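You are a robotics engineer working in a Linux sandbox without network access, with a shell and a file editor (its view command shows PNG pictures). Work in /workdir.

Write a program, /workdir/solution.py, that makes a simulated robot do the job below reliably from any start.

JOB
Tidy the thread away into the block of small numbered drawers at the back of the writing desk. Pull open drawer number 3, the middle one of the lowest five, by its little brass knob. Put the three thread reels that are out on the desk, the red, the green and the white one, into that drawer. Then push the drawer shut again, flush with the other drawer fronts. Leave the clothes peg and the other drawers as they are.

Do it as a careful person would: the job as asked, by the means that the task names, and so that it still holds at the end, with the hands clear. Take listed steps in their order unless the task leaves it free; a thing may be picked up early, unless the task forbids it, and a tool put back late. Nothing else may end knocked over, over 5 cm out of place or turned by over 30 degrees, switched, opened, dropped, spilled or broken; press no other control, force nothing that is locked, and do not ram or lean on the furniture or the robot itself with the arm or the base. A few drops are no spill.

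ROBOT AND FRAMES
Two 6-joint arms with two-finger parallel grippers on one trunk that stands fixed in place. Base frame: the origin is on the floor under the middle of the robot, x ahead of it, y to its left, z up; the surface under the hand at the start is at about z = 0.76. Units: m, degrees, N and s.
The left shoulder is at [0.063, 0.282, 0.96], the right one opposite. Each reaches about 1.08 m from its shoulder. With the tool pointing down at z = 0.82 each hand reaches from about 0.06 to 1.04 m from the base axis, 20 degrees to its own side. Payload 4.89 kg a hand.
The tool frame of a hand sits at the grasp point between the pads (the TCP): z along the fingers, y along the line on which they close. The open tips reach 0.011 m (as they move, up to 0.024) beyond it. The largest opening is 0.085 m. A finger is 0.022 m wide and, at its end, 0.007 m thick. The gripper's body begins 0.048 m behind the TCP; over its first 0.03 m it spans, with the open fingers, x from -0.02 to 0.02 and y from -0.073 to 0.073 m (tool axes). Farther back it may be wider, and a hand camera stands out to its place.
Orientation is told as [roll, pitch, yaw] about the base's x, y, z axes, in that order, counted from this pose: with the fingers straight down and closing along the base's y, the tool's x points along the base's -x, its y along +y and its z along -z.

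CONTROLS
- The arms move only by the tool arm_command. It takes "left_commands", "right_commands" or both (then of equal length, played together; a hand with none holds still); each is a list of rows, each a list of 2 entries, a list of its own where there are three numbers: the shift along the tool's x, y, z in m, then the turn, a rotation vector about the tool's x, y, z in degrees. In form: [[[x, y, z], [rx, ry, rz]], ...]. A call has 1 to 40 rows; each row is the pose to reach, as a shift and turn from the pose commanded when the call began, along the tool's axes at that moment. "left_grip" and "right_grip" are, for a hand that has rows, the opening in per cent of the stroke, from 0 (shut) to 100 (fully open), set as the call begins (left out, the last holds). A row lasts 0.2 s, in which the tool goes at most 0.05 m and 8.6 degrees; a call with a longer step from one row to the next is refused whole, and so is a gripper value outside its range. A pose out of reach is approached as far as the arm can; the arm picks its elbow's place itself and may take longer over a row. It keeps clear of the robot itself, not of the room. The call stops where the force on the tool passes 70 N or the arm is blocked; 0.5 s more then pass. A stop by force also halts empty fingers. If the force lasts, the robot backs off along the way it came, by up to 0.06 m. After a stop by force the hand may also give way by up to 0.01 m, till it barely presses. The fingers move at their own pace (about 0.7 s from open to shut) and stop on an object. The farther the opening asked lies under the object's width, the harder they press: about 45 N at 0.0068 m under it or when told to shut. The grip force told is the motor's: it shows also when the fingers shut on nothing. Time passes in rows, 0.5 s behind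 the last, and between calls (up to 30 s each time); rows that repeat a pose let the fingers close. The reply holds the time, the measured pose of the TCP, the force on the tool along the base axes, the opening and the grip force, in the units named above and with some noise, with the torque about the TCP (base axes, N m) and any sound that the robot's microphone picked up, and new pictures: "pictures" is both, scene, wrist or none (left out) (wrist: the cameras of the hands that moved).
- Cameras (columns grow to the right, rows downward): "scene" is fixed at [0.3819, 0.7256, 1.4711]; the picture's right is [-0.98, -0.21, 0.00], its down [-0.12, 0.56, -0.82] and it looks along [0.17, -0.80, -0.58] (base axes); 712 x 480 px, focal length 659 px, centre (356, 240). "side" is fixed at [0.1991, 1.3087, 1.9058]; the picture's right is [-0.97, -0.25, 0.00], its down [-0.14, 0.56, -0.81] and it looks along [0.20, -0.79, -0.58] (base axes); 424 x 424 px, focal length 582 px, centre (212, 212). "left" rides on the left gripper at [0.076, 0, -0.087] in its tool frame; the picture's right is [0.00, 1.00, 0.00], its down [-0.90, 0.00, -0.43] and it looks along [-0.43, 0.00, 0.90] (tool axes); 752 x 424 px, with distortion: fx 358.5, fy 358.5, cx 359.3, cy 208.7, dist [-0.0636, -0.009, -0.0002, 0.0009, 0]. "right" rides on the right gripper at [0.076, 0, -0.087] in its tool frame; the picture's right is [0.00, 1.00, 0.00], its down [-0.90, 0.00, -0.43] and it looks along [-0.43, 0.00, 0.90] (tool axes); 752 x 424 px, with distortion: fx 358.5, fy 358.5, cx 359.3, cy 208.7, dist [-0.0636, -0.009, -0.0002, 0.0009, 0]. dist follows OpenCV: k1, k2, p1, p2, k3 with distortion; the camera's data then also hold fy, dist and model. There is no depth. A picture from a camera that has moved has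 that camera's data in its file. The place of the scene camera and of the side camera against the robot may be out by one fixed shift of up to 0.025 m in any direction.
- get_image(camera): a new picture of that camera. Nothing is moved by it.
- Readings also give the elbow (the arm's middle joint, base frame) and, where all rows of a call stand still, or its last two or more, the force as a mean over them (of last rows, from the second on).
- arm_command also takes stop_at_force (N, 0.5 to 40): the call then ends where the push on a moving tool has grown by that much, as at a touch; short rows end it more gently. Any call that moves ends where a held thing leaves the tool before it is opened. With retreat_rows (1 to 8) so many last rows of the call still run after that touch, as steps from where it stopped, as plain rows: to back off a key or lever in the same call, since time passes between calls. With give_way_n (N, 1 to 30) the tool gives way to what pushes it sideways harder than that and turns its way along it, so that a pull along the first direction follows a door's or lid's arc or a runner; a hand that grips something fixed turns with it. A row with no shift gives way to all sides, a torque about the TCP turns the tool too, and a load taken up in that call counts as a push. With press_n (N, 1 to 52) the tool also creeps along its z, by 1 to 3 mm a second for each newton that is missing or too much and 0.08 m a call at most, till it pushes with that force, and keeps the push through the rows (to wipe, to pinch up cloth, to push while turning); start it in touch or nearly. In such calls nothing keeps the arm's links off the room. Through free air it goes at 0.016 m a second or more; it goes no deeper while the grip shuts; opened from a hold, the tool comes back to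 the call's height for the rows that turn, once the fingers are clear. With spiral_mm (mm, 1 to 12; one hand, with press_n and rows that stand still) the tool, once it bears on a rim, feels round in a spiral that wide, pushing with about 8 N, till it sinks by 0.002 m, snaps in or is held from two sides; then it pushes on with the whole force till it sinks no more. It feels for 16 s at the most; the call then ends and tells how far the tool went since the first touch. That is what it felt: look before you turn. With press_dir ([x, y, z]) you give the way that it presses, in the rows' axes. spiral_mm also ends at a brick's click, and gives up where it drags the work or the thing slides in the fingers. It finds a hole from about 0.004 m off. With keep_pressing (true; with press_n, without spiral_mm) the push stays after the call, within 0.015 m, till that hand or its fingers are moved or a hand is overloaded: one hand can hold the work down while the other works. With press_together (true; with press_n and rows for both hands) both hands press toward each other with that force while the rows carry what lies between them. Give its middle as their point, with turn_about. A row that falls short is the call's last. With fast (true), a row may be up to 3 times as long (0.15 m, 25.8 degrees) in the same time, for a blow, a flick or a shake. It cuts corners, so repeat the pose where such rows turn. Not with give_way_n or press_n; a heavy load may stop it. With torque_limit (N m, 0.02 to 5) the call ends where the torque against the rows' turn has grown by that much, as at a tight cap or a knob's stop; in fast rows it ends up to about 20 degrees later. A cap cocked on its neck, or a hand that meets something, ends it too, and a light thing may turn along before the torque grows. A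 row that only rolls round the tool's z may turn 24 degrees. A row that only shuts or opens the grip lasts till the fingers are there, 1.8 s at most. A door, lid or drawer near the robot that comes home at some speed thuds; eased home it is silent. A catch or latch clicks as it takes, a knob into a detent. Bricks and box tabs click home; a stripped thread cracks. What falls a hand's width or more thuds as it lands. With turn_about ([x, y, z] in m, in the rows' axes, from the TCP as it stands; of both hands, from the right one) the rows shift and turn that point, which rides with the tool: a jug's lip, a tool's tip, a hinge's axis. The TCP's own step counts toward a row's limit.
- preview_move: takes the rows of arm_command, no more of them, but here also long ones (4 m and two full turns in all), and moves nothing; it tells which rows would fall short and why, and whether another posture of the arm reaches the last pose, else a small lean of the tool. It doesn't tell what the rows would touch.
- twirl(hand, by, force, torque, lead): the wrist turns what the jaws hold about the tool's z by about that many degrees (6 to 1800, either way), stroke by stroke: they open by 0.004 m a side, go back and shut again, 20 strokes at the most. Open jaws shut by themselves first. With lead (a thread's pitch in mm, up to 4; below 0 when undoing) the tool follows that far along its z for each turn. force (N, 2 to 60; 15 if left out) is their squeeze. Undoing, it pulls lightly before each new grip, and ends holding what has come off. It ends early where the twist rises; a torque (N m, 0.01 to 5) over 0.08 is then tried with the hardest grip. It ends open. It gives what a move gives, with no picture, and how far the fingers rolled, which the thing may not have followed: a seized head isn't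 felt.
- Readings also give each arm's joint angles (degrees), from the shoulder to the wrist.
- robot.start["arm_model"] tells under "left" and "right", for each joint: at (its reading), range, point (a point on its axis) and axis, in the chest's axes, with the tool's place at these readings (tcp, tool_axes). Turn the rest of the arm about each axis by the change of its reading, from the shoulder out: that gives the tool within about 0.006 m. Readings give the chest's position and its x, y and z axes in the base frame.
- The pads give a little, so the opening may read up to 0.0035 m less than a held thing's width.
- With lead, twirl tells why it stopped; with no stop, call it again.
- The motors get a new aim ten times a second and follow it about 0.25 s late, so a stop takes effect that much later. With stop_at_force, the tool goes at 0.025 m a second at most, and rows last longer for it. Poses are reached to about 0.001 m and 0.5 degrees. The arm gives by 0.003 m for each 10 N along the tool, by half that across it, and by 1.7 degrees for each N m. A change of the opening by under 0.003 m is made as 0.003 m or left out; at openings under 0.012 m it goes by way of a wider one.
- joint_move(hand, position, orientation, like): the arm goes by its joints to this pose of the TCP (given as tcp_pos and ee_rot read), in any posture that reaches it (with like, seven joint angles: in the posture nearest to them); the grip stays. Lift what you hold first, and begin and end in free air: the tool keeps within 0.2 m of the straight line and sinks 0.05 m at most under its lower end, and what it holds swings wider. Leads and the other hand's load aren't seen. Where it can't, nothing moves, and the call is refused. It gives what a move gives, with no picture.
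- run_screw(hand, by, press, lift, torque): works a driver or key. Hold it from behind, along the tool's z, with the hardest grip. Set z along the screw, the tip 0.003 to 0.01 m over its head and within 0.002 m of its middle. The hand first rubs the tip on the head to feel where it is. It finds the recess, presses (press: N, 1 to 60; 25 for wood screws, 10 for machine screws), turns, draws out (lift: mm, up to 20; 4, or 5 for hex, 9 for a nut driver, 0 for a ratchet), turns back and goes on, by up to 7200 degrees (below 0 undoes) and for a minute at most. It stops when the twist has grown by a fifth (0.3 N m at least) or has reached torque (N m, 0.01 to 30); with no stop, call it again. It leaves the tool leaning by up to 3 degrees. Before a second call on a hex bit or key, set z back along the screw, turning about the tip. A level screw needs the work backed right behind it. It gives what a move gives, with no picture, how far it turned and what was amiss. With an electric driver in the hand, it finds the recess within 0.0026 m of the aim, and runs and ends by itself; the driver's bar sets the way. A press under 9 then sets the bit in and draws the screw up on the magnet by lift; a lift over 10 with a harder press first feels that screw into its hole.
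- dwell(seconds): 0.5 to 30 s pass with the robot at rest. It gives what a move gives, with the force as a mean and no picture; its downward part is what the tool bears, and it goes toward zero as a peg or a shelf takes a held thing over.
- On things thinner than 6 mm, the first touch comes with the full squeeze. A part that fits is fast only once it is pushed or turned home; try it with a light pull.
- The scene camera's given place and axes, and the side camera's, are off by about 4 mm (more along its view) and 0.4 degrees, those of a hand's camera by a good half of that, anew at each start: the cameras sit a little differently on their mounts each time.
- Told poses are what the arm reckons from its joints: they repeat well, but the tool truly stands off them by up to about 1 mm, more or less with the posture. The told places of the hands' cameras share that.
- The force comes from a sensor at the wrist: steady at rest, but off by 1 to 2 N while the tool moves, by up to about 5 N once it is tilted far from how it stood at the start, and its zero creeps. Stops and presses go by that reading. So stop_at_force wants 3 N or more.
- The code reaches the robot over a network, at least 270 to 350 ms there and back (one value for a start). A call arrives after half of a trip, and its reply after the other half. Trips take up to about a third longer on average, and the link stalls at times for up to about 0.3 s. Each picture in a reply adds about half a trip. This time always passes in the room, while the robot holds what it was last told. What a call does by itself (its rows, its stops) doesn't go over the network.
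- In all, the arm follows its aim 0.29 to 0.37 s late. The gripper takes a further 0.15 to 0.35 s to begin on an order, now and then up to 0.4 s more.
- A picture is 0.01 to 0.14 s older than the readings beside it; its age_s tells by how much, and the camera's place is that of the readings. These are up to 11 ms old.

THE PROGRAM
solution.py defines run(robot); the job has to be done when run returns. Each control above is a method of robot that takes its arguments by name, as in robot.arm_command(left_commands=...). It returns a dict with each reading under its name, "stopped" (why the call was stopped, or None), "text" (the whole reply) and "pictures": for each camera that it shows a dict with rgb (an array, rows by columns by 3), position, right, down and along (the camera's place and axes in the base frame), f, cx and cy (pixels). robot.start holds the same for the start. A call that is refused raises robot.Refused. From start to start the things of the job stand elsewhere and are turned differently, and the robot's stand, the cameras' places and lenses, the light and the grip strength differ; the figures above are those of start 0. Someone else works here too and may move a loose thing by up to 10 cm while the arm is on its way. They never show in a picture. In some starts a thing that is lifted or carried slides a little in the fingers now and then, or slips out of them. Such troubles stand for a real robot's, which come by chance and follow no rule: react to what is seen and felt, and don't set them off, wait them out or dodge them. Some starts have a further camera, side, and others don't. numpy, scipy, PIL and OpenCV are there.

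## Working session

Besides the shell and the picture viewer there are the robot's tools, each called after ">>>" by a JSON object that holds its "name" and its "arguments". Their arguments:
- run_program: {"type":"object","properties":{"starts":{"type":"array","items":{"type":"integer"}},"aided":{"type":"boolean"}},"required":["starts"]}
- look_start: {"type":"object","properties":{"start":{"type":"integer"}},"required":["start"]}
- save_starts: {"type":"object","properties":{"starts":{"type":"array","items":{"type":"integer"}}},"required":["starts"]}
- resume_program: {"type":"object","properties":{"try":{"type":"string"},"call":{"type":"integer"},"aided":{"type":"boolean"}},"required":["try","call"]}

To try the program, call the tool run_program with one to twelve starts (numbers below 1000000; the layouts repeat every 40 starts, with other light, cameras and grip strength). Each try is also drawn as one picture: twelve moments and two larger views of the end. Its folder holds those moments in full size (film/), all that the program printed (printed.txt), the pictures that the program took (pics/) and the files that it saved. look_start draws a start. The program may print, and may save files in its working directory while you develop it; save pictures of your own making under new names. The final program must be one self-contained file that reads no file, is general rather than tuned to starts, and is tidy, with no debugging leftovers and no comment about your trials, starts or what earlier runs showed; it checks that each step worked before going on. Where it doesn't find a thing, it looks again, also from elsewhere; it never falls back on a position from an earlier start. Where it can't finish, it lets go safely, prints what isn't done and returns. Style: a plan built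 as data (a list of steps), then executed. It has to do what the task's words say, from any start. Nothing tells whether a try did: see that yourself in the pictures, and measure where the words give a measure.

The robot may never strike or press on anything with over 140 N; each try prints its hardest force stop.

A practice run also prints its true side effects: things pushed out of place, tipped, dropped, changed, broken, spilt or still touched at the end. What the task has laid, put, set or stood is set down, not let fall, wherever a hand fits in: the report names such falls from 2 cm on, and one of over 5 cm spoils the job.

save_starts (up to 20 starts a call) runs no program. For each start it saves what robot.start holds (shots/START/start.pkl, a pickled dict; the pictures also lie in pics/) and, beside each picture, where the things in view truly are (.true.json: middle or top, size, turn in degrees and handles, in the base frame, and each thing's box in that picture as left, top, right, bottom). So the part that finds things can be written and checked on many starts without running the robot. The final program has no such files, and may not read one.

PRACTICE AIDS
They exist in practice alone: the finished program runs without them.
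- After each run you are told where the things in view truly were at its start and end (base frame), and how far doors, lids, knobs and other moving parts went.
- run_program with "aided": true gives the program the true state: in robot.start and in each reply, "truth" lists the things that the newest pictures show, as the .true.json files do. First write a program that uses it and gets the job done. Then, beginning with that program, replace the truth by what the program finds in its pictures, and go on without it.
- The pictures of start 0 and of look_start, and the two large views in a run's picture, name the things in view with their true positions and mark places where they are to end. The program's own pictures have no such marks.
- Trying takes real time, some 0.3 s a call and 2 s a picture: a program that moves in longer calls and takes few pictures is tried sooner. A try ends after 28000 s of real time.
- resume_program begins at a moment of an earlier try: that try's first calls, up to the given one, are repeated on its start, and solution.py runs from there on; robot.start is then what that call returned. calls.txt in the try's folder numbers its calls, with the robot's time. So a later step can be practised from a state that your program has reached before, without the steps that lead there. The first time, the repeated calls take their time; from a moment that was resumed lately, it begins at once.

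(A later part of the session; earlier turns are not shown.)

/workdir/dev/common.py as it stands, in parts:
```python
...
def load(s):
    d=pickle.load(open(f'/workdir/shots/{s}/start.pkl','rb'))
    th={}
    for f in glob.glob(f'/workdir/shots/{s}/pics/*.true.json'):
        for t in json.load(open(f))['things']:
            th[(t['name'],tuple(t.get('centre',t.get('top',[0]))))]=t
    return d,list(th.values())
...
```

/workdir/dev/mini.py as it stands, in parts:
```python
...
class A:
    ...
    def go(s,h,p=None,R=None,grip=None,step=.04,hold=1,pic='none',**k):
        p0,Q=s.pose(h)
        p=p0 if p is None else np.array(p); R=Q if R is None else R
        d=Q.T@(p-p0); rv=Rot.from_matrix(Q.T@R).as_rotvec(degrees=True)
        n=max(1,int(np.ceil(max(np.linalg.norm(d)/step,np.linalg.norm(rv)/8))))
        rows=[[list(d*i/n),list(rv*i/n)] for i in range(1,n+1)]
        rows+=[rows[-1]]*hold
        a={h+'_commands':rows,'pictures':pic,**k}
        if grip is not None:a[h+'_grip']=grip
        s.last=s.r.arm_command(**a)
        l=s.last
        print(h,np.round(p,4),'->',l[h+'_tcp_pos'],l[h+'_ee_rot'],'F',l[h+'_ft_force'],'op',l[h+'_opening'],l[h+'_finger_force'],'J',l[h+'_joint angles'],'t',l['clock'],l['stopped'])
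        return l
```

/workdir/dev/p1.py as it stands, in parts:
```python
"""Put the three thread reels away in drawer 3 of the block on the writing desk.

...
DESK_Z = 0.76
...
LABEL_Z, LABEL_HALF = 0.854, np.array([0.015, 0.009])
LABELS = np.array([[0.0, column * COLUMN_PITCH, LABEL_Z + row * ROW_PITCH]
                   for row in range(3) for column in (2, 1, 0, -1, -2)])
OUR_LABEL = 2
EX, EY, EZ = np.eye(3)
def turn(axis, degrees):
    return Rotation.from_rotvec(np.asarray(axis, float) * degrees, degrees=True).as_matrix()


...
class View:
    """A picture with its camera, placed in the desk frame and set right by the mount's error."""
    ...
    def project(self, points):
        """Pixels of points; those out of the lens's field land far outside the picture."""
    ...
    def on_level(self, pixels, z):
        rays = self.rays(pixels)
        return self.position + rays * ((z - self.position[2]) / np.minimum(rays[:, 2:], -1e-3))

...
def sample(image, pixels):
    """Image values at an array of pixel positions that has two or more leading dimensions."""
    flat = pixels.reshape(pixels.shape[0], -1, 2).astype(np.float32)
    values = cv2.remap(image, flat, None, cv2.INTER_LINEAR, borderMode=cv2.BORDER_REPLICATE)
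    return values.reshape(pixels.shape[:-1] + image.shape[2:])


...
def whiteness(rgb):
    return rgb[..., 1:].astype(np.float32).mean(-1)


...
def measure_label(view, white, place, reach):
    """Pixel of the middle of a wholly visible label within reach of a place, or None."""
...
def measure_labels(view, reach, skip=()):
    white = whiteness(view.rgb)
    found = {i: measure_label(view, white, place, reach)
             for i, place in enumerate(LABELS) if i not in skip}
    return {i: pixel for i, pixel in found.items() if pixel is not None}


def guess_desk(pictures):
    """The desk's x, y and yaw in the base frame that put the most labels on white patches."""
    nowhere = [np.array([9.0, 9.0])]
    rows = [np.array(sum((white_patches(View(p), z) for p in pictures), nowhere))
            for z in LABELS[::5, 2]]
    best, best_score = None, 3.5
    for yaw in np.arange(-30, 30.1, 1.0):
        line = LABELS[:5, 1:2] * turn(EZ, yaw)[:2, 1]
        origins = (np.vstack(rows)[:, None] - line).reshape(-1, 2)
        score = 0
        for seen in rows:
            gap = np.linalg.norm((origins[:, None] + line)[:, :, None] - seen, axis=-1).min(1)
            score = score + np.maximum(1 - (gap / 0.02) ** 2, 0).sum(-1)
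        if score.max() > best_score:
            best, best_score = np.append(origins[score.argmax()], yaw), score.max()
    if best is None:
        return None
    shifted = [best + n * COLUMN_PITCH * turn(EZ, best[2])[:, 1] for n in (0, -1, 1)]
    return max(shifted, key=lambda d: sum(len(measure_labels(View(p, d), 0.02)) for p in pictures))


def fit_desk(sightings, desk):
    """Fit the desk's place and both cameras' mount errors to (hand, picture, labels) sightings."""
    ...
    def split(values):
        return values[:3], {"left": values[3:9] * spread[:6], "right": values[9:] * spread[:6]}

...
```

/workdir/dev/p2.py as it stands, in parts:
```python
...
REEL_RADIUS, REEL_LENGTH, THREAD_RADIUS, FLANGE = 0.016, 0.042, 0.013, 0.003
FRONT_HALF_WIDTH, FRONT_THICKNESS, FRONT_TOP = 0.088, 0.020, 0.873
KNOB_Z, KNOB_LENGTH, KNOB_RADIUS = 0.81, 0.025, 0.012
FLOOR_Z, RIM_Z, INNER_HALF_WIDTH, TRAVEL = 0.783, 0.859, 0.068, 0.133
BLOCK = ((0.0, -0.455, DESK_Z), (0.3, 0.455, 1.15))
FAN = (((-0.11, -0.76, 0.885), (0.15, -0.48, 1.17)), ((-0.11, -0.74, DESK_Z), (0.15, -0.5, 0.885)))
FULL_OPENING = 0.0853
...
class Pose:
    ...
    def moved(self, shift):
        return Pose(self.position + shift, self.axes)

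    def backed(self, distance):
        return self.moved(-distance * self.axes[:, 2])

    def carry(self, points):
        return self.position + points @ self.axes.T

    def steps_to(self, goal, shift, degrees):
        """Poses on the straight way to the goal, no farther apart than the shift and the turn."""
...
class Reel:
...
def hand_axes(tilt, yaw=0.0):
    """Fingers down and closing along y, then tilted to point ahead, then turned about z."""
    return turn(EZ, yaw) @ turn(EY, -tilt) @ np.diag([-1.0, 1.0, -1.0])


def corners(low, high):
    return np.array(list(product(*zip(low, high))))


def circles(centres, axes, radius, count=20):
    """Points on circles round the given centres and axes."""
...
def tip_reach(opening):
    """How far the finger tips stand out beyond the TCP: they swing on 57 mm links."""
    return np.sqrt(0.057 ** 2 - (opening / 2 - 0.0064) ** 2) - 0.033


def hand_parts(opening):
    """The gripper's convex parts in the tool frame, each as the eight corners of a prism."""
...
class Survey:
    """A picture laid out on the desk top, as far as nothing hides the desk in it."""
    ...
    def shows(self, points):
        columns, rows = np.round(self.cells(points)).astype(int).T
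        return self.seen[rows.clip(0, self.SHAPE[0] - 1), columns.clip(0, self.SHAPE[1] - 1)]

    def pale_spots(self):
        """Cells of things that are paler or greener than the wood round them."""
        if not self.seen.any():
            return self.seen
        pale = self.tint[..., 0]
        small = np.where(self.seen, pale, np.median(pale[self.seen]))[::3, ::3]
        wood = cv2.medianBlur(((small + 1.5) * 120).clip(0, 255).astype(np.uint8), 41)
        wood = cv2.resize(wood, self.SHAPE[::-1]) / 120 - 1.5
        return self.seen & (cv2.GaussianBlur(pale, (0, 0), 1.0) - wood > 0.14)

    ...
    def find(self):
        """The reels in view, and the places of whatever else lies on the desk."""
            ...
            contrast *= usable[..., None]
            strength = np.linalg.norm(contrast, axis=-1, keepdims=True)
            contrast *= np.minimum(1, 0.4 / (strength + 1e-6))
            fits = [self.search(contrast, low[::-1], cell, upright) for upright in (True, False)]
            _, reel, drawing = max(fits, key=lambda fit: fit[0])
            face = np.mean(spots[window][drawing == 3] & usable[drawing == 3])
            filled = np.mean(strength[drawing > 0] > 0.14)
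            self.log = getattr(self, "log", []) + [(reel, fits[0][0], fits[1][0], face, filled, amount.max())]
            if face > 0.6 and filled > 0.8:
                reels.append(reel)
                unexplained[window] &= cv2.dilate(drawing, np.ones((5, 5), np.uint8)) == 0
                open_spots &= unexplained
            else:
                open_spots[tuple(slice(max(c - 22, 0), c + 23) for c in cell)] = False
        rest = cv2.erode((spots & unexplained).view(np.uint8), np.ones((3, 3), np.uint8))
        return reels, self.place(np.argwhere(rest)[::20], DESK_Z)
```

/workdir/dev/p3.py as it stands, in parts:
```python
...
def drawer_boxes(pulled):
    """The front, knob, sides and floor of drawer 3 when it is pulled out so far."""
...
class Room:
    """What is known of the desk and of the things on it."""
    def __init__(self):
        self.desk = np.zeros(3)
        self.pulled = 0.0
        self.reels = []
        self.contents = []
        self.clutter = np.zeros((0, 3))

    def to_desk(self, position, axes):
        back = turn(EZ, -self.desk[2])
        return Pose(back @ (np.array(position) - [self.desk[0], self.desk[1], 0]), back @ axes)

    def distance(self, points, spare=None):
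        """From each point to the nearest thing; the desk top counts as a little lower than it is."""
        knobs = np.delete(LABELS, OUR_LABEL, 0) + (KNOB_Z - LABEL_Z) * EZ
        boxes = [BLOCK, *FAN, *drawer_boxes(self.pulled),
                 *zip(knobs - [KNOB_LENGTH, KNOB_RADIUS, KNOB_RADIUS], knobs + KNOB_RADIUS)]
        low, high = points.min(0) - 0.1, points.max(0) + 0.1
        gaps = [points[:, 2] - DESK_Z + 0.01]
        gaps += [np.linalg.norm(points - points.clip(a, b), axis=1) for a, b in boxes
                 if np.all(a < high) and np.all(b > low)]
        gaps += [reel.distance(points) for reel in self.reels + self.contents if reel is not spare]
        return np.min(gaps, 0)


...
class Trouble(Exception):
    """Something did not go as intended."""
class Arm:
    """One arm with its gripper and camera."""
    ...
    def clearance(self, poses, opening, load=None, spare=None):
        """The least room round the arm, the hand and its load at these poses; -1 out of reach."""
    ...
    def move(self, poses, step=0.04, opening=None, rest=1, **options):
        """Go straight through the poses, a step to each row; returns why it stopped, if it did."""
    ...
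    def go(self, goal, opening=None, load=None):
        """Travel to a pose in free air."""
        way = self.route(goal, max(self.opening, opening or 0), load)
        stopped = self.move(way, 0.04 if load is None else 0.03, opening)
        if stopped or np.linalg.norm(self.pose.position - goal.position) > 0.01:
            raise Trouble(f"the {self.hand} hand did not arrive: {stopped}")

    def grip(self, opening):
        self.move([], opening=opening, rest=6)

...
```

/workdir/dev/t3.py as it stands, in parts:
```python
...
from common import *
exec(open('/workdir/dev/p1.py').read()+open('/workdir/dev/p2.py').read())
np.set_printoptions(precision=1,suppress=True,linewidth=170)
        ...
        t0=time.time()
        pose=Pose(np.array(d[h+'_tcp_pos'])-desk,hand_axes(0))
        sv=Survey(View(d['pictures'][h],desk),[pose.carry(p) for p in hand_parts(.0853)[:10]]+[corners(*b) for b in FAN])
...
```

View /workdir/dev/a.png

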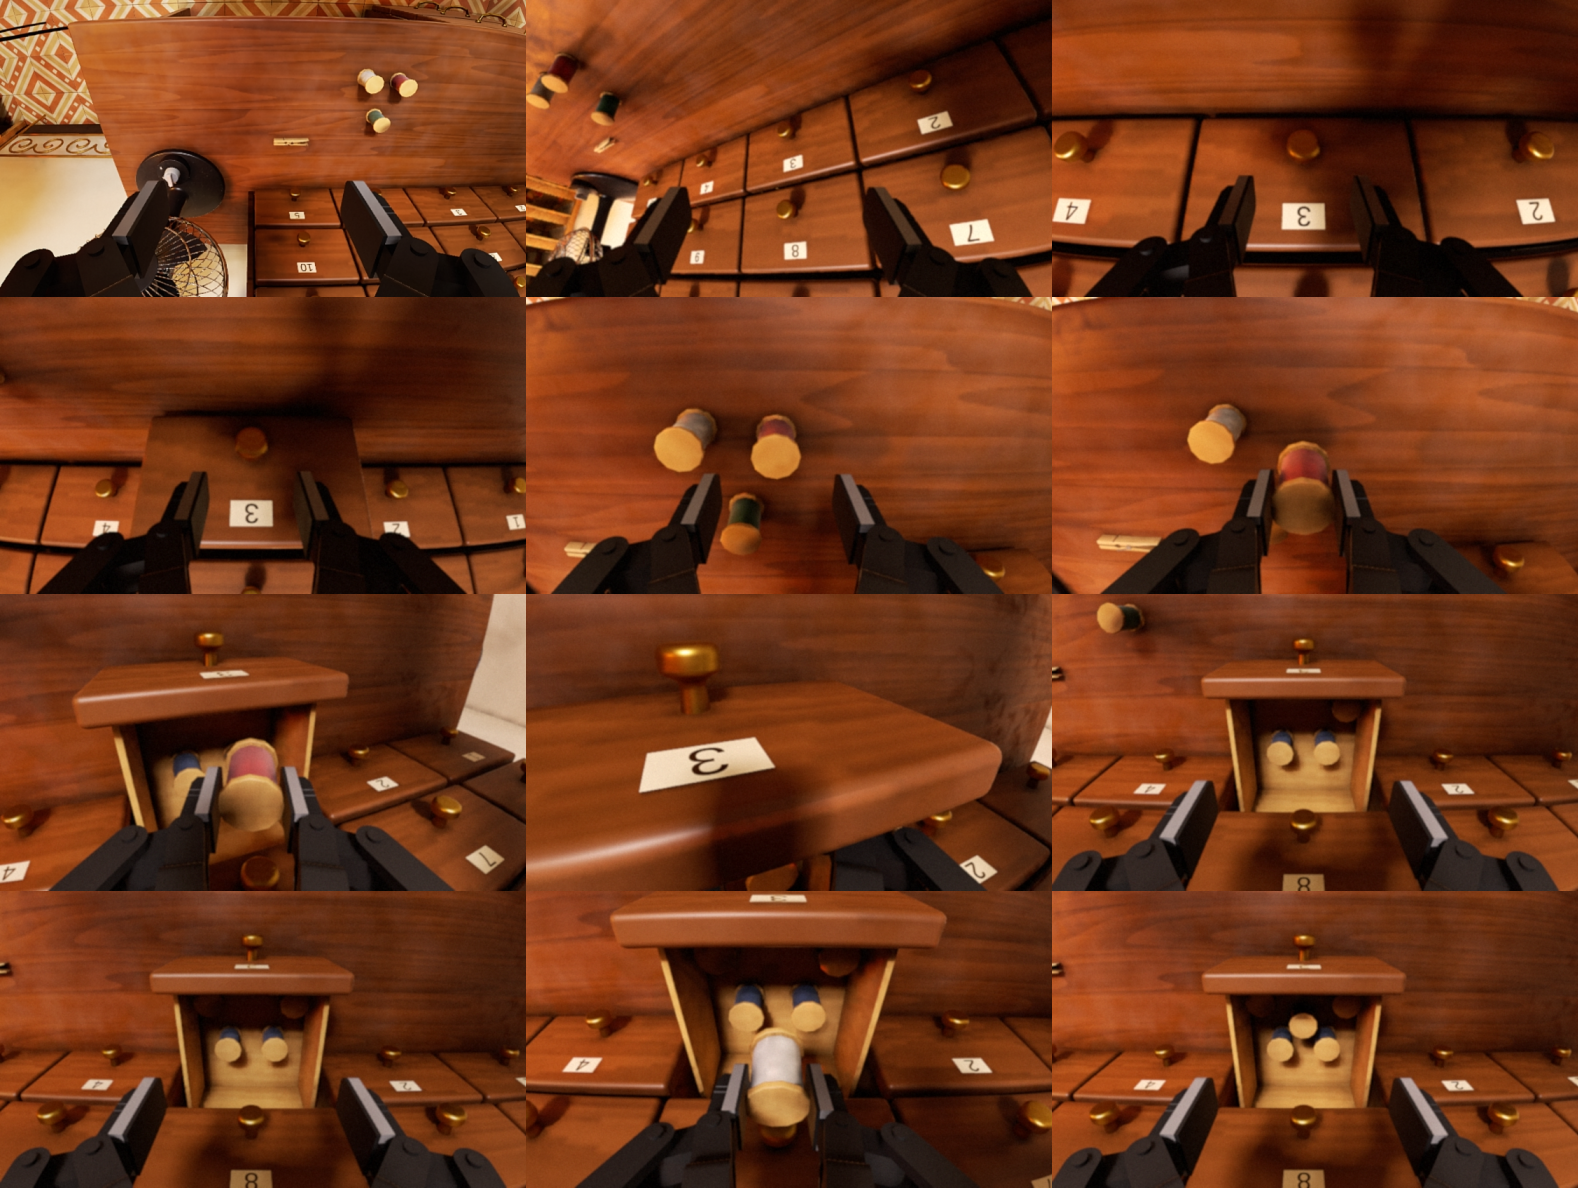

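```bash
cd /workdir; cat > dev/t4.py <<'E'
import sys,time; sys.path.insert(0,'/workdir/dev')
from common import *
exec(open('/workdir/dev/p1.py').read()+open('/workdir/dev/p2.py').read())
np.set_printoptions(precision=2,suppress=True,linewidth=170)
L=pickle.load(open('runs/005_start37/log.pkl','rb'))
d,_=load(37); g=np.array([.738,.07,0])
S=[(h,d['pictures'][h]) for h in ('left','right')]+[(l['hand'],l['pic']) for l in L[:7]]
S=[(h,p,measure_labels(View(p,g),.012)) for h,p in S]
for n in (5,7,9):
    desk,m=fit_desk(S[:n],g)
    print((desk-g)*[1000,1000,1],{h:v*[1000,1000,1000,1,1,1] for h,v in m.items()})
for h,p,l in S:
    r=View(p,desk,m[h]).project(LABELS[list(l)])-list(l.values()); print(h,len(l),r.mean(0),r.std(0))
for i,l in enumerate(L):
    if l['tag'] in('hover','survey'):
        h=l['hand']; rd=l['read']
        pose=Pose(np.array(rd[h+'_tcp_pos'])-g,Rotation.from_euler('xyz',rd[h+'_ee_rot'],degrees=True).as_matrix()@hand_axes(0))
        sv=Survey(View(l['pic'],desk,m[h]),[pose.carry(p) for p in hand_parts(rd[h+'_opening'])[:10]]+[corners(*b) for b in FAN])
        reels,_=sv.find()
        true=[np.array(t['centre']) for t in l['truth'] if t['name']=='thread reel']
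        print(i,l['tag'],[(min((turn(EZ,desk[2])@r.centre+[desk[0],desk[1],0]-t for t in true),key=np.linalg.norm)*1000) for r in reels])
T=[]
for i in (8,13,18,23):
    v=View(L[i]['pic'],desk,m['left'])
    px=v.project(np.array([0,0,.825])+np.arange(-.125,0,.0004)[:,None,None]*EX+np.arange(-.08,.08,.0004)[None,:,None]*EY)
    T.append((np.log1p(sample(v.rgb,px)/6.)/np.log1p(255/6)*255).astype(np.uint8))
cv2.imwrite('dev/a.png',np.hstack(T)[...,::-1])
E
python3 dev/t4.py
```

```text
[ 0.55  0.7  -0.12] {'left': array([ 1.56, -0.69, -0.18,  0.02,  0.12,  0.02]), 'right': array([-0.74,  1.61,  1.36, -0.06, -0.1 ,  0.12])}
[ 1.18  0.21 -0.1 ] {'left': array([ 0.45, -1.15,  0.46, -0.1 ,  0.17, -0.02]), 'right': array([-1.17,  2.32,  1.42, -0.02, -0.12,  0.12])}
[ 1.21  0.28 -0.04] {'left': array([ 0.24, -0.81,  0.35, -0.06,  0.21, -0.06]), 'right': array([-1.26,  2.6 ,  1.42, -0.02, -0.12,  0.1 ])}
left 9 [-0.07  0.09] [0.14 0.13]
right 3 [0.   0.22] [0.16 0.05]
right 3 [0.1 0.1] [0.1  0.13]
right 4 [-0.09 -0.22] [0.18 0.11]
left 8 [ 0.1  -0.13] [0.14 0.18]
left 6 [-0.25 -0.22] [0.15 0.25]
left 6 [0.04 0.01] [0.1  0.15]
left 6 [0.39 0.1 ] [0.16 0.11]
left 3 [-0.08  0.27] [0.25 0.08]
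0 survey [array([-0.94, -0.19, -0.  ]), array([-0.36,  0.06, -0.  ]), array([ 0.08, -0.14, -0.  ])]
5 survey [array([-0.54, -1.59, -0.  ]), array([ 0.64, -1.14, -0.  ]), array([ 0.08, -0.94, -0.  ])]
9 hover [array([ 0.04,  0.06, -0.  ]), array([ 0.48, -0.14, -0.  ])]
14 hover [array([-0.34, -0.59, -0.  ]), array([ 1.04,  0.06, -0.  ])]
19 hover [array([-0.36, -0.54, -0.  ])]
```

View /workdir/dev/a.png

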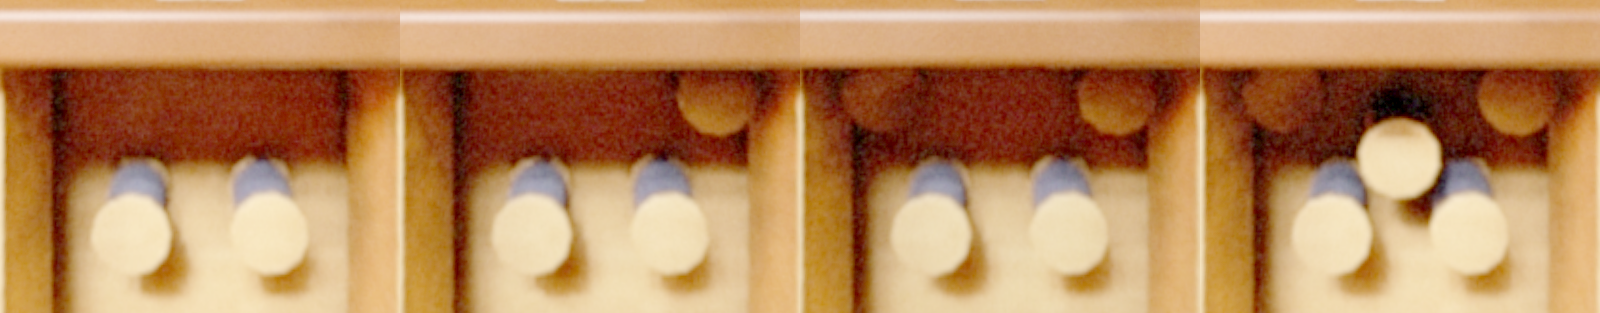

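```bash
cd /workdir; cat >> dev/p2.py <<'E'


def reels_in_drawer(view, pulled):
    """The reels that stand in the open drawer: their tops are brighter than all round them."""
    step, top, front = 0.0005, FLOOR_Z + REEL_LENGTH, FRONT_THICKNESS - pulled
    xs, ys = np.arange(front - 0.01, 0.01, step), np.arange(-0.08, 0.08, step)
    pixels = view.project(xs[:, None, None] * EX + ys[None, :, None] * EY + top * EZ)
    light = sample(view.rgb[..., :2].astype(np.float32).sum(-1), pixels)
    light = np.log(cv2.GaussianBlur(light, (0, 0), 2.0) + 10)
    eye = view.position
    hidden = front + (front - eye[0]) * (FRONT_TOP - top) / (eye[2] - FRONT_TOP) + 0.003
    total, count = np.zeros_like(light), np.zeros_like(light)
    for way in circles(np.zeros(3), EZ, 1.0, 36)[:, :2]:
        inner, outer = (np.roll(light, -np.round(way * (REEL_RADIUS + d) / step).astype(int), (0, 1))
                        for d in (-0.002, 0.0015))
        shown = (xs + way[0] * REEL_RADIUS > hidden)[:, None]
        total += shown * (inner - outer) / (abs(inner - outer) + 0.06)
        count += shown
    score = total / np.maximum(count, 18)
    score *= (xs > front + REEL_RADIUS - 0.003)[:, None] & (xs < -0.012)[:, None]
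    score *= abs(ys) < INNER_HALF_WIDTH - REEL_RADIUS + 0.003
    reels = []
    while score.max() > 0.4:
        row, column = np.unravel_index(score.argmax(), score.shape)
        reels.append(Reel(np.array([xs[row], ys[column], top - REEL_LENGTH / 2]), EZ))
        score[np.hypot(xs[:, None] - xs[row], ys - ys[column]) < 1.8 * REEL_RADIUS] = 0
    return reels
E
cat > dev/p4.py <<'E'


# ---------------------------------------------------------------- the job

REELS = 3
GRIP_DEPTH = 0.02
PARKED = {"left": Pose(np.array([-0.3, 0.33, 1.1]), hand_axes(0)),
          "right": Pose(np.array([-0.3, -0.64, 1.12]), hand_axes(0))}
FRONT_VIEW = Pose(np.array([-0.2, 0.0, 0.99]), hand_axes(8))
INSIDE_VIEW = Pose(np.array([-0.093, 0.0, 1.0]), hand_axes(0))
KNOB_GRIP = Pose(np.array([-0.025, 0.0, KNOB_Z + 0.01]), hand_axes(40))
SEARCH_VIEWS = [("left", -0.32, -0.2, 1.13, 8), ("left", -0.2, -0.08, 1.05, 0),
                ("left", -0.3, 0.15, 1.1, 5), ("right", -0.32, -0.42, 1.1, 5),
                ("right", -0.2, -0.33, 1.03, 0), ("left", -0.34, -0.1, 1.0, 0),
                ("left", -0.2, 0.25, 1.05, 0), ("right", -0.3, -0.6, 1.03, 5)]


def in_drawers_way(place, margin=0.0):
    return place[0] > -0.215 - margin and abs(place[1]) < 0.145 + margin


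class Job:
    def __init__(self, robot):
        self.robot = robot
        self.room = Room()
        self.arms = {hand: Arm(robot, hand, self.room) for hand in ("left", "right")}
        self.left, self.right = self.arms.values()
        self.pictures = [(hand, robot.start["pictures"][hand]) for hand in self.arms]
        self.working = None
        self.load = None
        self.stowed = 0

    # ------------------------------------------------------------ looking

    def use(self, arm):
        """Park the other arm, so that this one has the desk to itself."""
        if self.working is not arm:
            idle = self.right if arm is self.left else self.left
            self.room.parked = []
            idle.go(PARKED[idle.hand])
            place = idle.pose.position
            self.room.parked = [(place - [0.25, 0.1, 0.05], place + [0.08, 0.1, 0.35])]
            self.working = arm
        return arm

    def place_desk(self, desk):
        """Fit the desk and the cameras to all pictures so far; true if both ends were in view."""
        sightings = [(hand, picture, measure_labels(View(picture, desk, self.arms[hand].mount), 0.02))
                     for hand, picture in self.pictures]
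        sightings = [sighting for sighting in sightings if sighting[2]]
        self.room.desk, mounts = fit_desk(sightings, desk)
        for hand, arm in self.arms.items():
            arm.mount = mounts[hand]
        return {index % 5 for *_, labels in sightings for index in labels} == set(range(5))

    def look(self, arm):
        """Take a picture and bring the list of reels on the desk up to date."""
        room, view = self.room, arm.view()
        boxes = list(FAN) + (drawer_boxes(room.pulled) if room.pulled > 0.01 else [])
        fingers = [arm.pose.carry(part) for part in hand_parts(arm.opening)[:10]]
        survey = Survey(view, fingers + [corners(*box) for box in boxes])
        reels, clutter = survey.find()
        unseen = [old for old in room.reels if not survey.shows_whole(old, 0.01)
                  and all(np.linalg.norm(old.centre - new.centre) > 0.025 for new in reels)]
        room.reels = reels + unseen[:max(REELS - self.stowed - len(reels), 0)]
        room.clutter = np.vstack([clutter, room.clutter[~survey.shows(room.clutter)]])
        return view, reels

    def look_at_front(self, expected):
        """Look at the desk before the drawer and read from its label how far it stands out."""
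        self.use(self.left).go(FRONT_VIEW, FULL_OPENING)
        view, _ = self.look(self.left)
        white = whiteness(view.rgb)
        for pulled in sorted(np.linspace(0, TRAVEL, 15), key=lambda x: abs(x - expected)):
            pixel = measure_label(view, white, LABELS[OUR_LABEL] - pulled * EX, 0.01)
            if pixel is not None:
                return -view.on_level(pixel, LABEL_Z)[0, 0]
        raise Trouble("the label of drawer 3 is not to be seen")

    def look_inside(self):
        self.use(self.left).go(INSIDE_VIEW, FULL_OPENING)
        self.room.contents = reels_in_drawer(self.left.view(), self.room.pulled)

    def find_reels(self):
        for hand, x, y, z, tilt in SEARCH_VIEWS:
            if len(self.room.reels) + self.stowed >= REELS:
                return
            arm, pose = self.use(self.arms[hand]), Pose(np.array([x, y, z]), hand_axes(tilt))
            if arm.clearance([pose], FULL_OPENING) > 0.01:
                arm.go(pose, FULL_OPENING)
                self.look(arm)

    # ------------------------------------------------------------ handling reels

    def plan_grasp(self, arm, reel, tilts):
        """A pose and an opening with room enough to take the reel, or None."""
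        if reel.upright:
            yaws = (0, 20, -20, 40, -40, 60, -60, 80, -80)
        else:
            heading = (np.degrees(np.arctan2(reel.axis[1], reel.axis[0])) + 90) % 180 - 90
            yaws = (heading, heading - np.copysign(180, heading))
        best, most = None, 0.003
        for opening, tilt, yaw in product((0.058, 0.044), tilts, yaws):
            axes = hand_axes(tilt, yaw)
            if reel.upright:
                spot, cover = reel.centre + (REEL_LENGTH - GRIP_DEPTH) / 2 * EZ, GRIP_DEPTH / 2
            else:
                spot, cover = reel.centre, 0.007
            grasp = Pose(spot, axes).backed(tip_reach(2 * REEL_RADIUS) - cover)
            way = [grasp.backed(d) for d in (0, 0.02, 0.05)] + [grasp.backed(0.05).moved(0.08 * EZ)]
            room = arm.clearance(way, opening, spare=reel)
            if room > 0.009:
                return grasp, opening
            if room > most:
                best, most = (grasp, opening), room
        return best

    def take(self, arm, reel, tilts):
        """Hover over the reel till it is seen where it was thought to be, then grip and lift it."""
        self.use(arm)
        for _ in range(4):
            planned = self.plan_grasp(arm, reel, tilts)
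            if planned is None:
                raise Trouble("there is no room to take the reel")
            grasp, opening = planned
            hover, here = grasp.backed(0.05), arm.pose
            if len(here.steps_to(hover, 0.008, 10)) == 1 and abs(arm.opening - opening) < 0.004:
                break
            arm.go(hover, opening)
            near = [new for new in self.look(arm)[1] if np.linalg.norm(new.centre - reel.centre) < 0.025]
            if not near:
                self.room.reels = [other for other in self.room.reels if other is not reel]
                raise Trouble("the reel is no longer where it was")
            reel = near[0]
        arm.move([hover], 0.01)
        self.room.reels.remove(reel)
        if arm.move([grasp], 0.005, stop_at_force=6):
            raise Trouble("the fingers met something on the way down")
        arm.grip(0.0)
        if not 0.022 < arm.opening < 0.036:
            raise Trouble("the fingers did not shut on the reel")
        self.load = Reel(grasp.axes.T @ (reel.centre - grasp.position), grasp.axes.T @ reel.axis)
        arm.move([hover], 0.015)
        self.check_load(arm)

    def check_load(self, arm):
        if arm.opening < 0.02:
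            raise Trouble("the reel slipped out of the fingers")

    def set_down(self, arm, pose, up, height):
        """Lower the load from this height over the pose till it touches, let go and draw back."""
        arm.go(pose.moved(height * up), load=self.load)
        self.check_load(arm)
        arm.picture()
        touched = (arm.move([pose.moved(0.015 * up)], 0.005, rest=0, stop_at_force=5)
                   or arm.move([pose.moved(-0.012 * up)], 0.0012, stop_at_force=4))
        self.check_load(arm)
        short = (arm.pose.position - pose.position) @ up
        if not touched or short > 0.018:
            raise Trouble("the reel did not come to rest where it should")
        arm.grip(2 * REEL_RADIUS + 0.006)
        self.load = None
        arm.move([arm.pose.moved(0.025 * up)], 0.003, rest=0)
        arm.move([pose.moved(height * up)], 0.02)

    def free_spots(self, near):
        """Empty places on the desk, out of the drawer's way and easy for the left hand to reach."""
        taken = np.vstack([self.room.clutter] + [reel.centre for reel in self.room.reels] + [9 * EX])
        spots = [np.array([x, y, DESK_Z]) for x in np.arange(-0.27, -0.11, 0.03)
                 for y in np.arange(-0.36, 0.34, 0.03)]
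        for spot in sorted(spots, key=lambda spot: np.linalg.norm(spot - near)):
            above = [Pose(spot + h * EZ, hand_axes(0)) for h in (0.05, 0.22)]
            if (not in_drawers_way(spot, 0.03) and self.left.clearance(above, 0.058) > 0.015
                    and np.linalg.norm((taken - spot)[:, :2], axis=1).min() > 0.07):
                yield spot

    def put_on_desk(self, arm, erect=False):
        """Set the load down on a free spot; to erect it, swing it a quarter turn on the way."""
        here, load = arm.pose, self.load
        closing = here.axes[:, 1]
        level = turn(np.cross(EZ, closing), np.degrees(np.arcsin(closing[2]))) @ here.axes
        level = turn(EZ, np.degrees(np.arctan2(closing[0], closing[1]))) @ level
        if erect:
            level = turn(EY, np.copysign(90, level[0, 2])) @ level
        rise = abs((level @ load.axis)[2])
        height = rise * REEL_LENGTH / 2 + np.sqrt(max(1 - rise ** 2, 0)) * REEL_RADIUS
        for spot in self.free_spots(here.position):
            for yaw in (0, 30, -30, 60, -60, 90, -90):
                axes = turn(EZ, yaw) @ level
                pose = Pose(spot + height * EZ - axes @ load.centre, axes)
                if arm.clearance([pose, pose.moved(0.06 * EZ)], 0.04, load) > 0.008:
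                    self.set_down(arm, pose, EZ, 0.06)
                    self.room.reels.append(Reel(spot + height * EZ, axes @ load.axis))
                    return
        raise Trouble("there is no free spot for the reel")

    def shift(self, reel):
        """Stand a reel on a free spot, with whichever hand can get at it."""
        choices = [(0, 14, 28, 42)] if reel.upright else [(45, -45), (0, 14, 28, -14)]
        for tilts, arm in product(choices, self.arms.values()):
            if arm is self.right or self.plan_grasp(arm, reel, tilts):
                if self.plan_grasp(self.use(arm), reel, tilts):
                    self.take(arm, reel, tilts)
                    self.put_on_desk(arm, erect=45 in tilts)
                    return
        raise Trouble("neither hand can get at a reel")

    def berth(self, depth, side, tilt, lean, load=None):
        """The hand's pose, and the way up from it, that stands a reel on the drawer's floor."""
        axes = hand_axes(tilt)
        if load is None:
            below = tip_reach(2 * REEL_RADIUS) - GRIP_DEPTH / 2
            load = Reel(below * EZ - (REEL_LENGTH - GRIP_DEPTH) / 2 * axes[2], axes[2])
        axes, up = turn(EX, lean) @ axes, turn(EX, lean) @ EZ
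        foot = np.array([FRONT_THICKNESS - self.room.pulled + depth, side,
                         FLOOR_Z + REEL_RADIUS * abs(up[1])])
        pose = Pose(foot + REEL_LENGTH / 2 * up - axes @ load.centre, axes)
        way = [pose.moved(d * up) for d in (0, 0.015, 0.035, 0.06, 0.085)]
        return self.left.clearance(way, 2 * REEL_RADIUS + 0.006, load), pose, up

    def choose_berth(self):
        """A front corner, reached with the hand leaning, or else the roomiest place left."""
        for corner in ((0.025, 0.044, 0, 20), (0.025, -0.044, 0, -20)):
            if self.berth(*corner)[0] > 0.002:
                return corner
        places = [(depth, side, tilt, np.interp(side, (-0.04, -0.01, 0.01, 0.04), (-20, 0, 0, 20)))
                  for tilt, depths in ((0, (0.024, 0.028)), (14, np.arange(0.04, 0.056, 0.002)))
                  for depth in depths for side in np.arange(-0.044, 0.045, 0.002)]
        return max(places, key=lambda place: self.berth(*place)[0])

    def stow(self, reel, place):
        self.take(self.left, reel, place[2:3])
        _, pose, up = self.berth(*place, self.load)
        self.set_down(self.left, pose, up, 0.115)
        self.stowed += 1
        self.look_inside()

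    # ------------------------------------------------------------ handling the drawer

    def slide_drawer(self, target):
        """Take the knob, slide the drawer gently to its stop at the target and let go."""
        arm, room = self.use(self.left), self.room
        grasp = KNOB_GRIP.moved(-room.pulled * EX)
        arm.go(grasp.backed(0.05), 0.045)
        if arm.move([grasp], 0.005, stop_at_force=6):
            raise Trouble("the fingers met something before the knob")
        arm.grip(0.0)
        if not 0.016 < arm.opening < 0.028:
            raise Trouble("the fingers did not shut on the knob")
        start, way = arm.pose.position[0] + room.pulled, np.sign(room.pulled - target) * EX
        end = KNOB_GRIP.moved(-target * EX)
        if not arm.move([end.moved(-0.008 * way)], 0.007):
            arm.move([end.moved(0.012 * way)], 0.001, stop_at_force=7)
        room.pulled = float(np.clip(start - arm.pose.position[0], 0, TRAVEL))
        arm.grip(0.045)
        arm.move([arm.pose.backed(0.05)], 0.015)

    # ------------------------------------------------------------ the steps of the plan

    def draw_back(self):
        for arm in self.arms.values():
            arm.move([arm.pose.moved(min(0.42 - arm.pose.position[0], 0) * EX)])
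        return True

    def find_block(self):
        """Look along the block till both its ends are seen, which tells the middle drawer."""
        for side in (0.08, 0.25, -0.15):
            desk = guess_desk([picture for _, picture in self.pictures])
            if desk is None:
                self.left.move([Pose(self.left.pose.position, hand_axes(35, -150 * side))])
            else:
                self.room.desk = desk
                self.use(self.left).go(Pose(np.array([-0.27, side, 1.08]), hand_axes(30)))
            self.pictures.append(("left", self.left.picture()))
            desk = guess_desk([picture for _, picture in self.pictures])
            if desk is not None and self.place_desk(desk):
                return True
        return False

    def measure_block(self):
        """Close views from both sides fix the drawer's place and the camera's on the hand."""
        for side, yaw in ((0.1, -35), (-0.1, 35)):
            self.use(self.left).go(Pose(np.array([-0.16, side, 0.97]), hand_axes(35, yaw)))
            self.pictures.append(("left", self.left.picture()))
        return self.place_desk(self.room.desk)

    def open_drawer(self):
        self.find_reels()
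        if not any(in_drawers_way(reel.centre) for reel in self.room.reels):
            seen = self.look_at_front(self.room.pulled)
            if abs(seen - self.room.pulled) > 0.004:
                self.room.pulled = seen
            if self.room.pulled > TRAVEL - 0.004:
                self.look_inside()
                return True
        blocking = [reel for reel in self.room.reels if in_drawers_way(reel.centre)]
        if blocking:
            self.shift(min(blocking, key=lambda reel: reel.centre[0]))
        else:
            self.slide_drawer(TRAVEL)
        return False

    def stow_reels(self):
        self.find_reels()
        if not self.room.reels:
            raise Trouble("a reel is not to be found")
        self.use(self.left)
        place = self.choose_berth()
        reels = sorted(self.room.reels, key=lambda reel: reel.centre[0])
        ready = [r for r in reels if r.upright and self.plan_grasp(self.left, r, place[2:3])]
        if ready:
            self.stow(ready[0], place)
        else:
            self.shift(min(reels, key=lambda r: r.upright and bool(self.plan_grasp(self.left, r, (14,)))))
        return self.stowed == REELS

    def shut_drawer(self):
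        self.slide_drawer(0.0)
        seen = self.look_at_front(self.room.pulled)
        self.room.pulled = max(seen, 0.0)
        return seen < 0.002

    def withdraw(self):
        self.use(self.left).go(PARKED["left"])
        return True

    def recover(self):
        """Get the working hand free and empty: what it still holds goes back on the desk."""
        arm = self.working
        if arm is None:
            return
        arm.move([], rest=4)
        if arm.opening < 0.02:
            self.load = None
        if self.load is None:
            arm.grip(max(arm.opening, 0.04))
        if arm.pose.position[2] < 0.9:
            arm.move([arm.pose.backed(0.1)], 0.01)
        if self.load is not None:
            self.put_on_desk(arm)


# Each step is repeated till it reports that its aim is met, at most so many times.
PLAN = [
    ("draw the hands back", Job.draw_back, 1),
    ("find the block of drawers", Job.find_block, 2),
    ("measure where drawer 3 is", Job.measure_block, 2),
    ("clear the way and pull drawer 3 open", Job.open_drawer, 14),
    ("put the three reels into the drawer", Job.stow_reels, 20),
    ("push the drawer shut", Job.shut_drawer, 3),
    ("take the hands clear", Job.withdraw, 2),
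]


def carry_out(job, step, attempts):
    for _ in range(attempts):
        try:
            if step(job):
                return True
        except (Trouble, job.robot.Refused) as trouble:
            print(f"Trying again: {trouble}.")
            job.recover()
    return False


def run(robot):
    job = Job(robot)
    for number, (name, step, attempts) in enumerate(PLAN):
        if not carry_out(job, step, attempts):
            print("Not done: " + "; ".join(name for name, *_ in PLAN[number:]) + ".")
            return
        print(f"Done: {name}.")
E
python3 - <<'E'
s=open('dev/p2.py').read()
s=s.replace('''    def pale_spots(self):''','''    def shows_whole(self, reel, margin=0.0):
        ends = reel.centre + np.outer((-0.5, 0.5), REEL_LENGTH * reel.axis)
        sight = self.view.position - reel.centre
        return (self.shows(circles(ends, reel.axis, REEL_RADIUS + margin).reshape(-1, 3)).mean() > 0.92
                and sight[2] > 0.55 * np.linalg.norm(sight))

    def pale_spots(self):''')
s=s.replace("if face > 0.6 and filled > 0.8:","if face > 0.6 and filled > 0.8 and self.shows_whole(reel):")
open('dev/p2.py','w').write(s)
s=open('dev/p3.py').read()
s=s.replace("        self.contents = []\n","        self.contents = []\n        self.parked = []\n").replace("[BLOCK, *FAN, *drawer_boxes","[BLOCK, *FAN, *self.parked, *drawer_boxes")
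open('dev/p3.py','w').write(s)
E
cat > dev/spy.py <<'E'


# ======== development wrapper (not part of the final program)
import pickle, sys, traceback, time
np.set_printoptions(precision=4,suppress=True,linewidth=250)
_LOG=[]; _F=None
def _w(*a): print(*a,file=_F,flush=True)
def _true(t):
    return [(x['centre'],x['tilt']) for x in (t or []) if x['name']=='thread reel' and (x['centre'][0]<_job.room.desk[0] or x['centre'][2]<.85)]
def _who():
    return '/'.join(f.name for f in traceback.extract_stack()[:-2] if f.name in Job.__dict__ or f.name in ('go','grip'))
class _Spy:
    def __init__(s,r): s.r=r; s.start={k:v for k,v in r.start.items() if k!='truth'}; s.Refused=r.Refused; s.last=r.start
    def __getattr__(s,n): return getattr(s.r,n)
    def arm_command(s,**k):
        h='left' if 'left_commands' in k else 'right'
        if 'HOOK' in globals(): k=HOOK(s,h,k,_who()) or k
        l=s.last=s.r.arm_command(**k)
        p=_job.room.to_desk(l[h+'_tcp_pos'],np.eye(3)).position
        _w('  %.1f'%l['clock'],h[0],_who(),len(k[h+'_commands']),p,l[h+'_ee_rot'],'op',l[h+'_opening'],'F',l[h+'_ft_force'],'STOP '+l['stopped'][:100] if l['stopped'] else '',[x for x in l['text'].split('\n') if 'sound' in x.lower() or 'thud' in x] or '')
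        if _job.load is not None and l.get('truth'):
            A=Rotation.from_euler('xyz',l[h+'_ee_rot'],degrees=True).as_matrix()@hand_axes(0)
            c=[(A.T@(np.array(c)-l[h+'_tcp_pos'])-_job.load.centre,t) for c,t in _true(l['truth'])]
            if c:
                e,t=min(c,key=lambda x:np.linalg.norm(x[0])); _w('      INHAND err mm',np.round(e*1000,1),'tilt',t,'model %.0f'%np.degrees(np.arccos(min(1,abs((A@_job.load.axis)[2])))))
        return l
    def get_image(s,camera):
        o=s.r.get_image(camera=camera); r=_job.room
        p=dict(o['pictures'][camera]); p['rgb']=cv2.imencode('.png',p['rgb'])[1]
        _LOG.append(dict(hand=camera,pic=p,truth=o.get('truth'),tag=_who(),desk=r.desk.copy(),pulled=r.pulled,mount=_job.arms[camera].mount.copy(),clock=s.last['clock'],load=None if _job.load is None else (_job.load.centre,_job.load.axis),read={k[len(camera)+1:]:v for k,v in s.last.items() if k.startswith(camera)}))
        return o
def _cmp(reels):
    d=_job.room.desk; T=_true(_LOG[-1]['truth']); out=[]
    for r in reels:
        c=turn(EZ,d[2])@r.centre+[d[0],d[1],0]
        e=min(((c-t,k) for t,k in T),key=lambda x:np.linalg.norm(x[0])) if T else (np.zeros(3),-1)
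        out.append('%s%s err%s t%d'%('U' if r.upright else 'L',np.round(r.centre[:2]*1000),np.round(e[0][:2]*1000,1),e[1]))
    return out
def _wrap(name,after):
    f=getattr(Job,name)
    def g(self,*a,**k):
        t=time.process_time(); o=f(self,*a,**k); _w(name.upper(),'#%d'%(len(_LOG)-1),after(self,o),'cpu %.1f'%(time.process_time()-t)); return o
    setattr(Job,name,g)
_wrap('look',lambda j,o:(_cmp(o[1]),'known',len(j.room.reels),'clutter',len(j.room.clutter)))
_wrap('look_inside',lambda j,o:(_cmp(j.room.contents),'stowed',j.stowed))
_wrap('look_at_front',lambda j,o:(o,j.room.pulled))
_wrap('place_desk',lambda j,o:(o,j.room.desk,j.left.mount))
_wrap('choose_berth',lambda j,o:np.array(o))
if hasattr(Job,'look_at_load'): _wrap('look_at_load',lambda j,o:(j.load.centre,j.load.axis))
_init=Job.__init__
def _i(self,r):
    global _job; _job=self; _init(self,r)
Job.__init__=_i
_run=run; _print=print
def print(*a,**k):
    _print(*a,**k)
    if 'file' not in k: _print('>>>',*a,file=_F,flush=True)
def run(robot):
    global _F; _F=open('trace.txt','w'); _LOG.clear()
    try: _run(_Spy(robot))
    finally: pickle.dump(_LOG,open('log.pkl','wb')); _F.close()
E
cat > dev/build.sh <<'E'
#!/bin/bash
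# build.sh [extra dev files]: no arguments = the clean final program
cd /workdir; cat dev/p1.py dev/p2.py dev/p3.py dev/p4.py > dev/sol.py; cat dev/sol.py "$@" > solution.py; python3 -m py_compile solution.py; wc -l solution.py
E
chmod +x dev/build.sh; bash dev/build.sh dev/spy.py
```

```text
1061 solution.py
```

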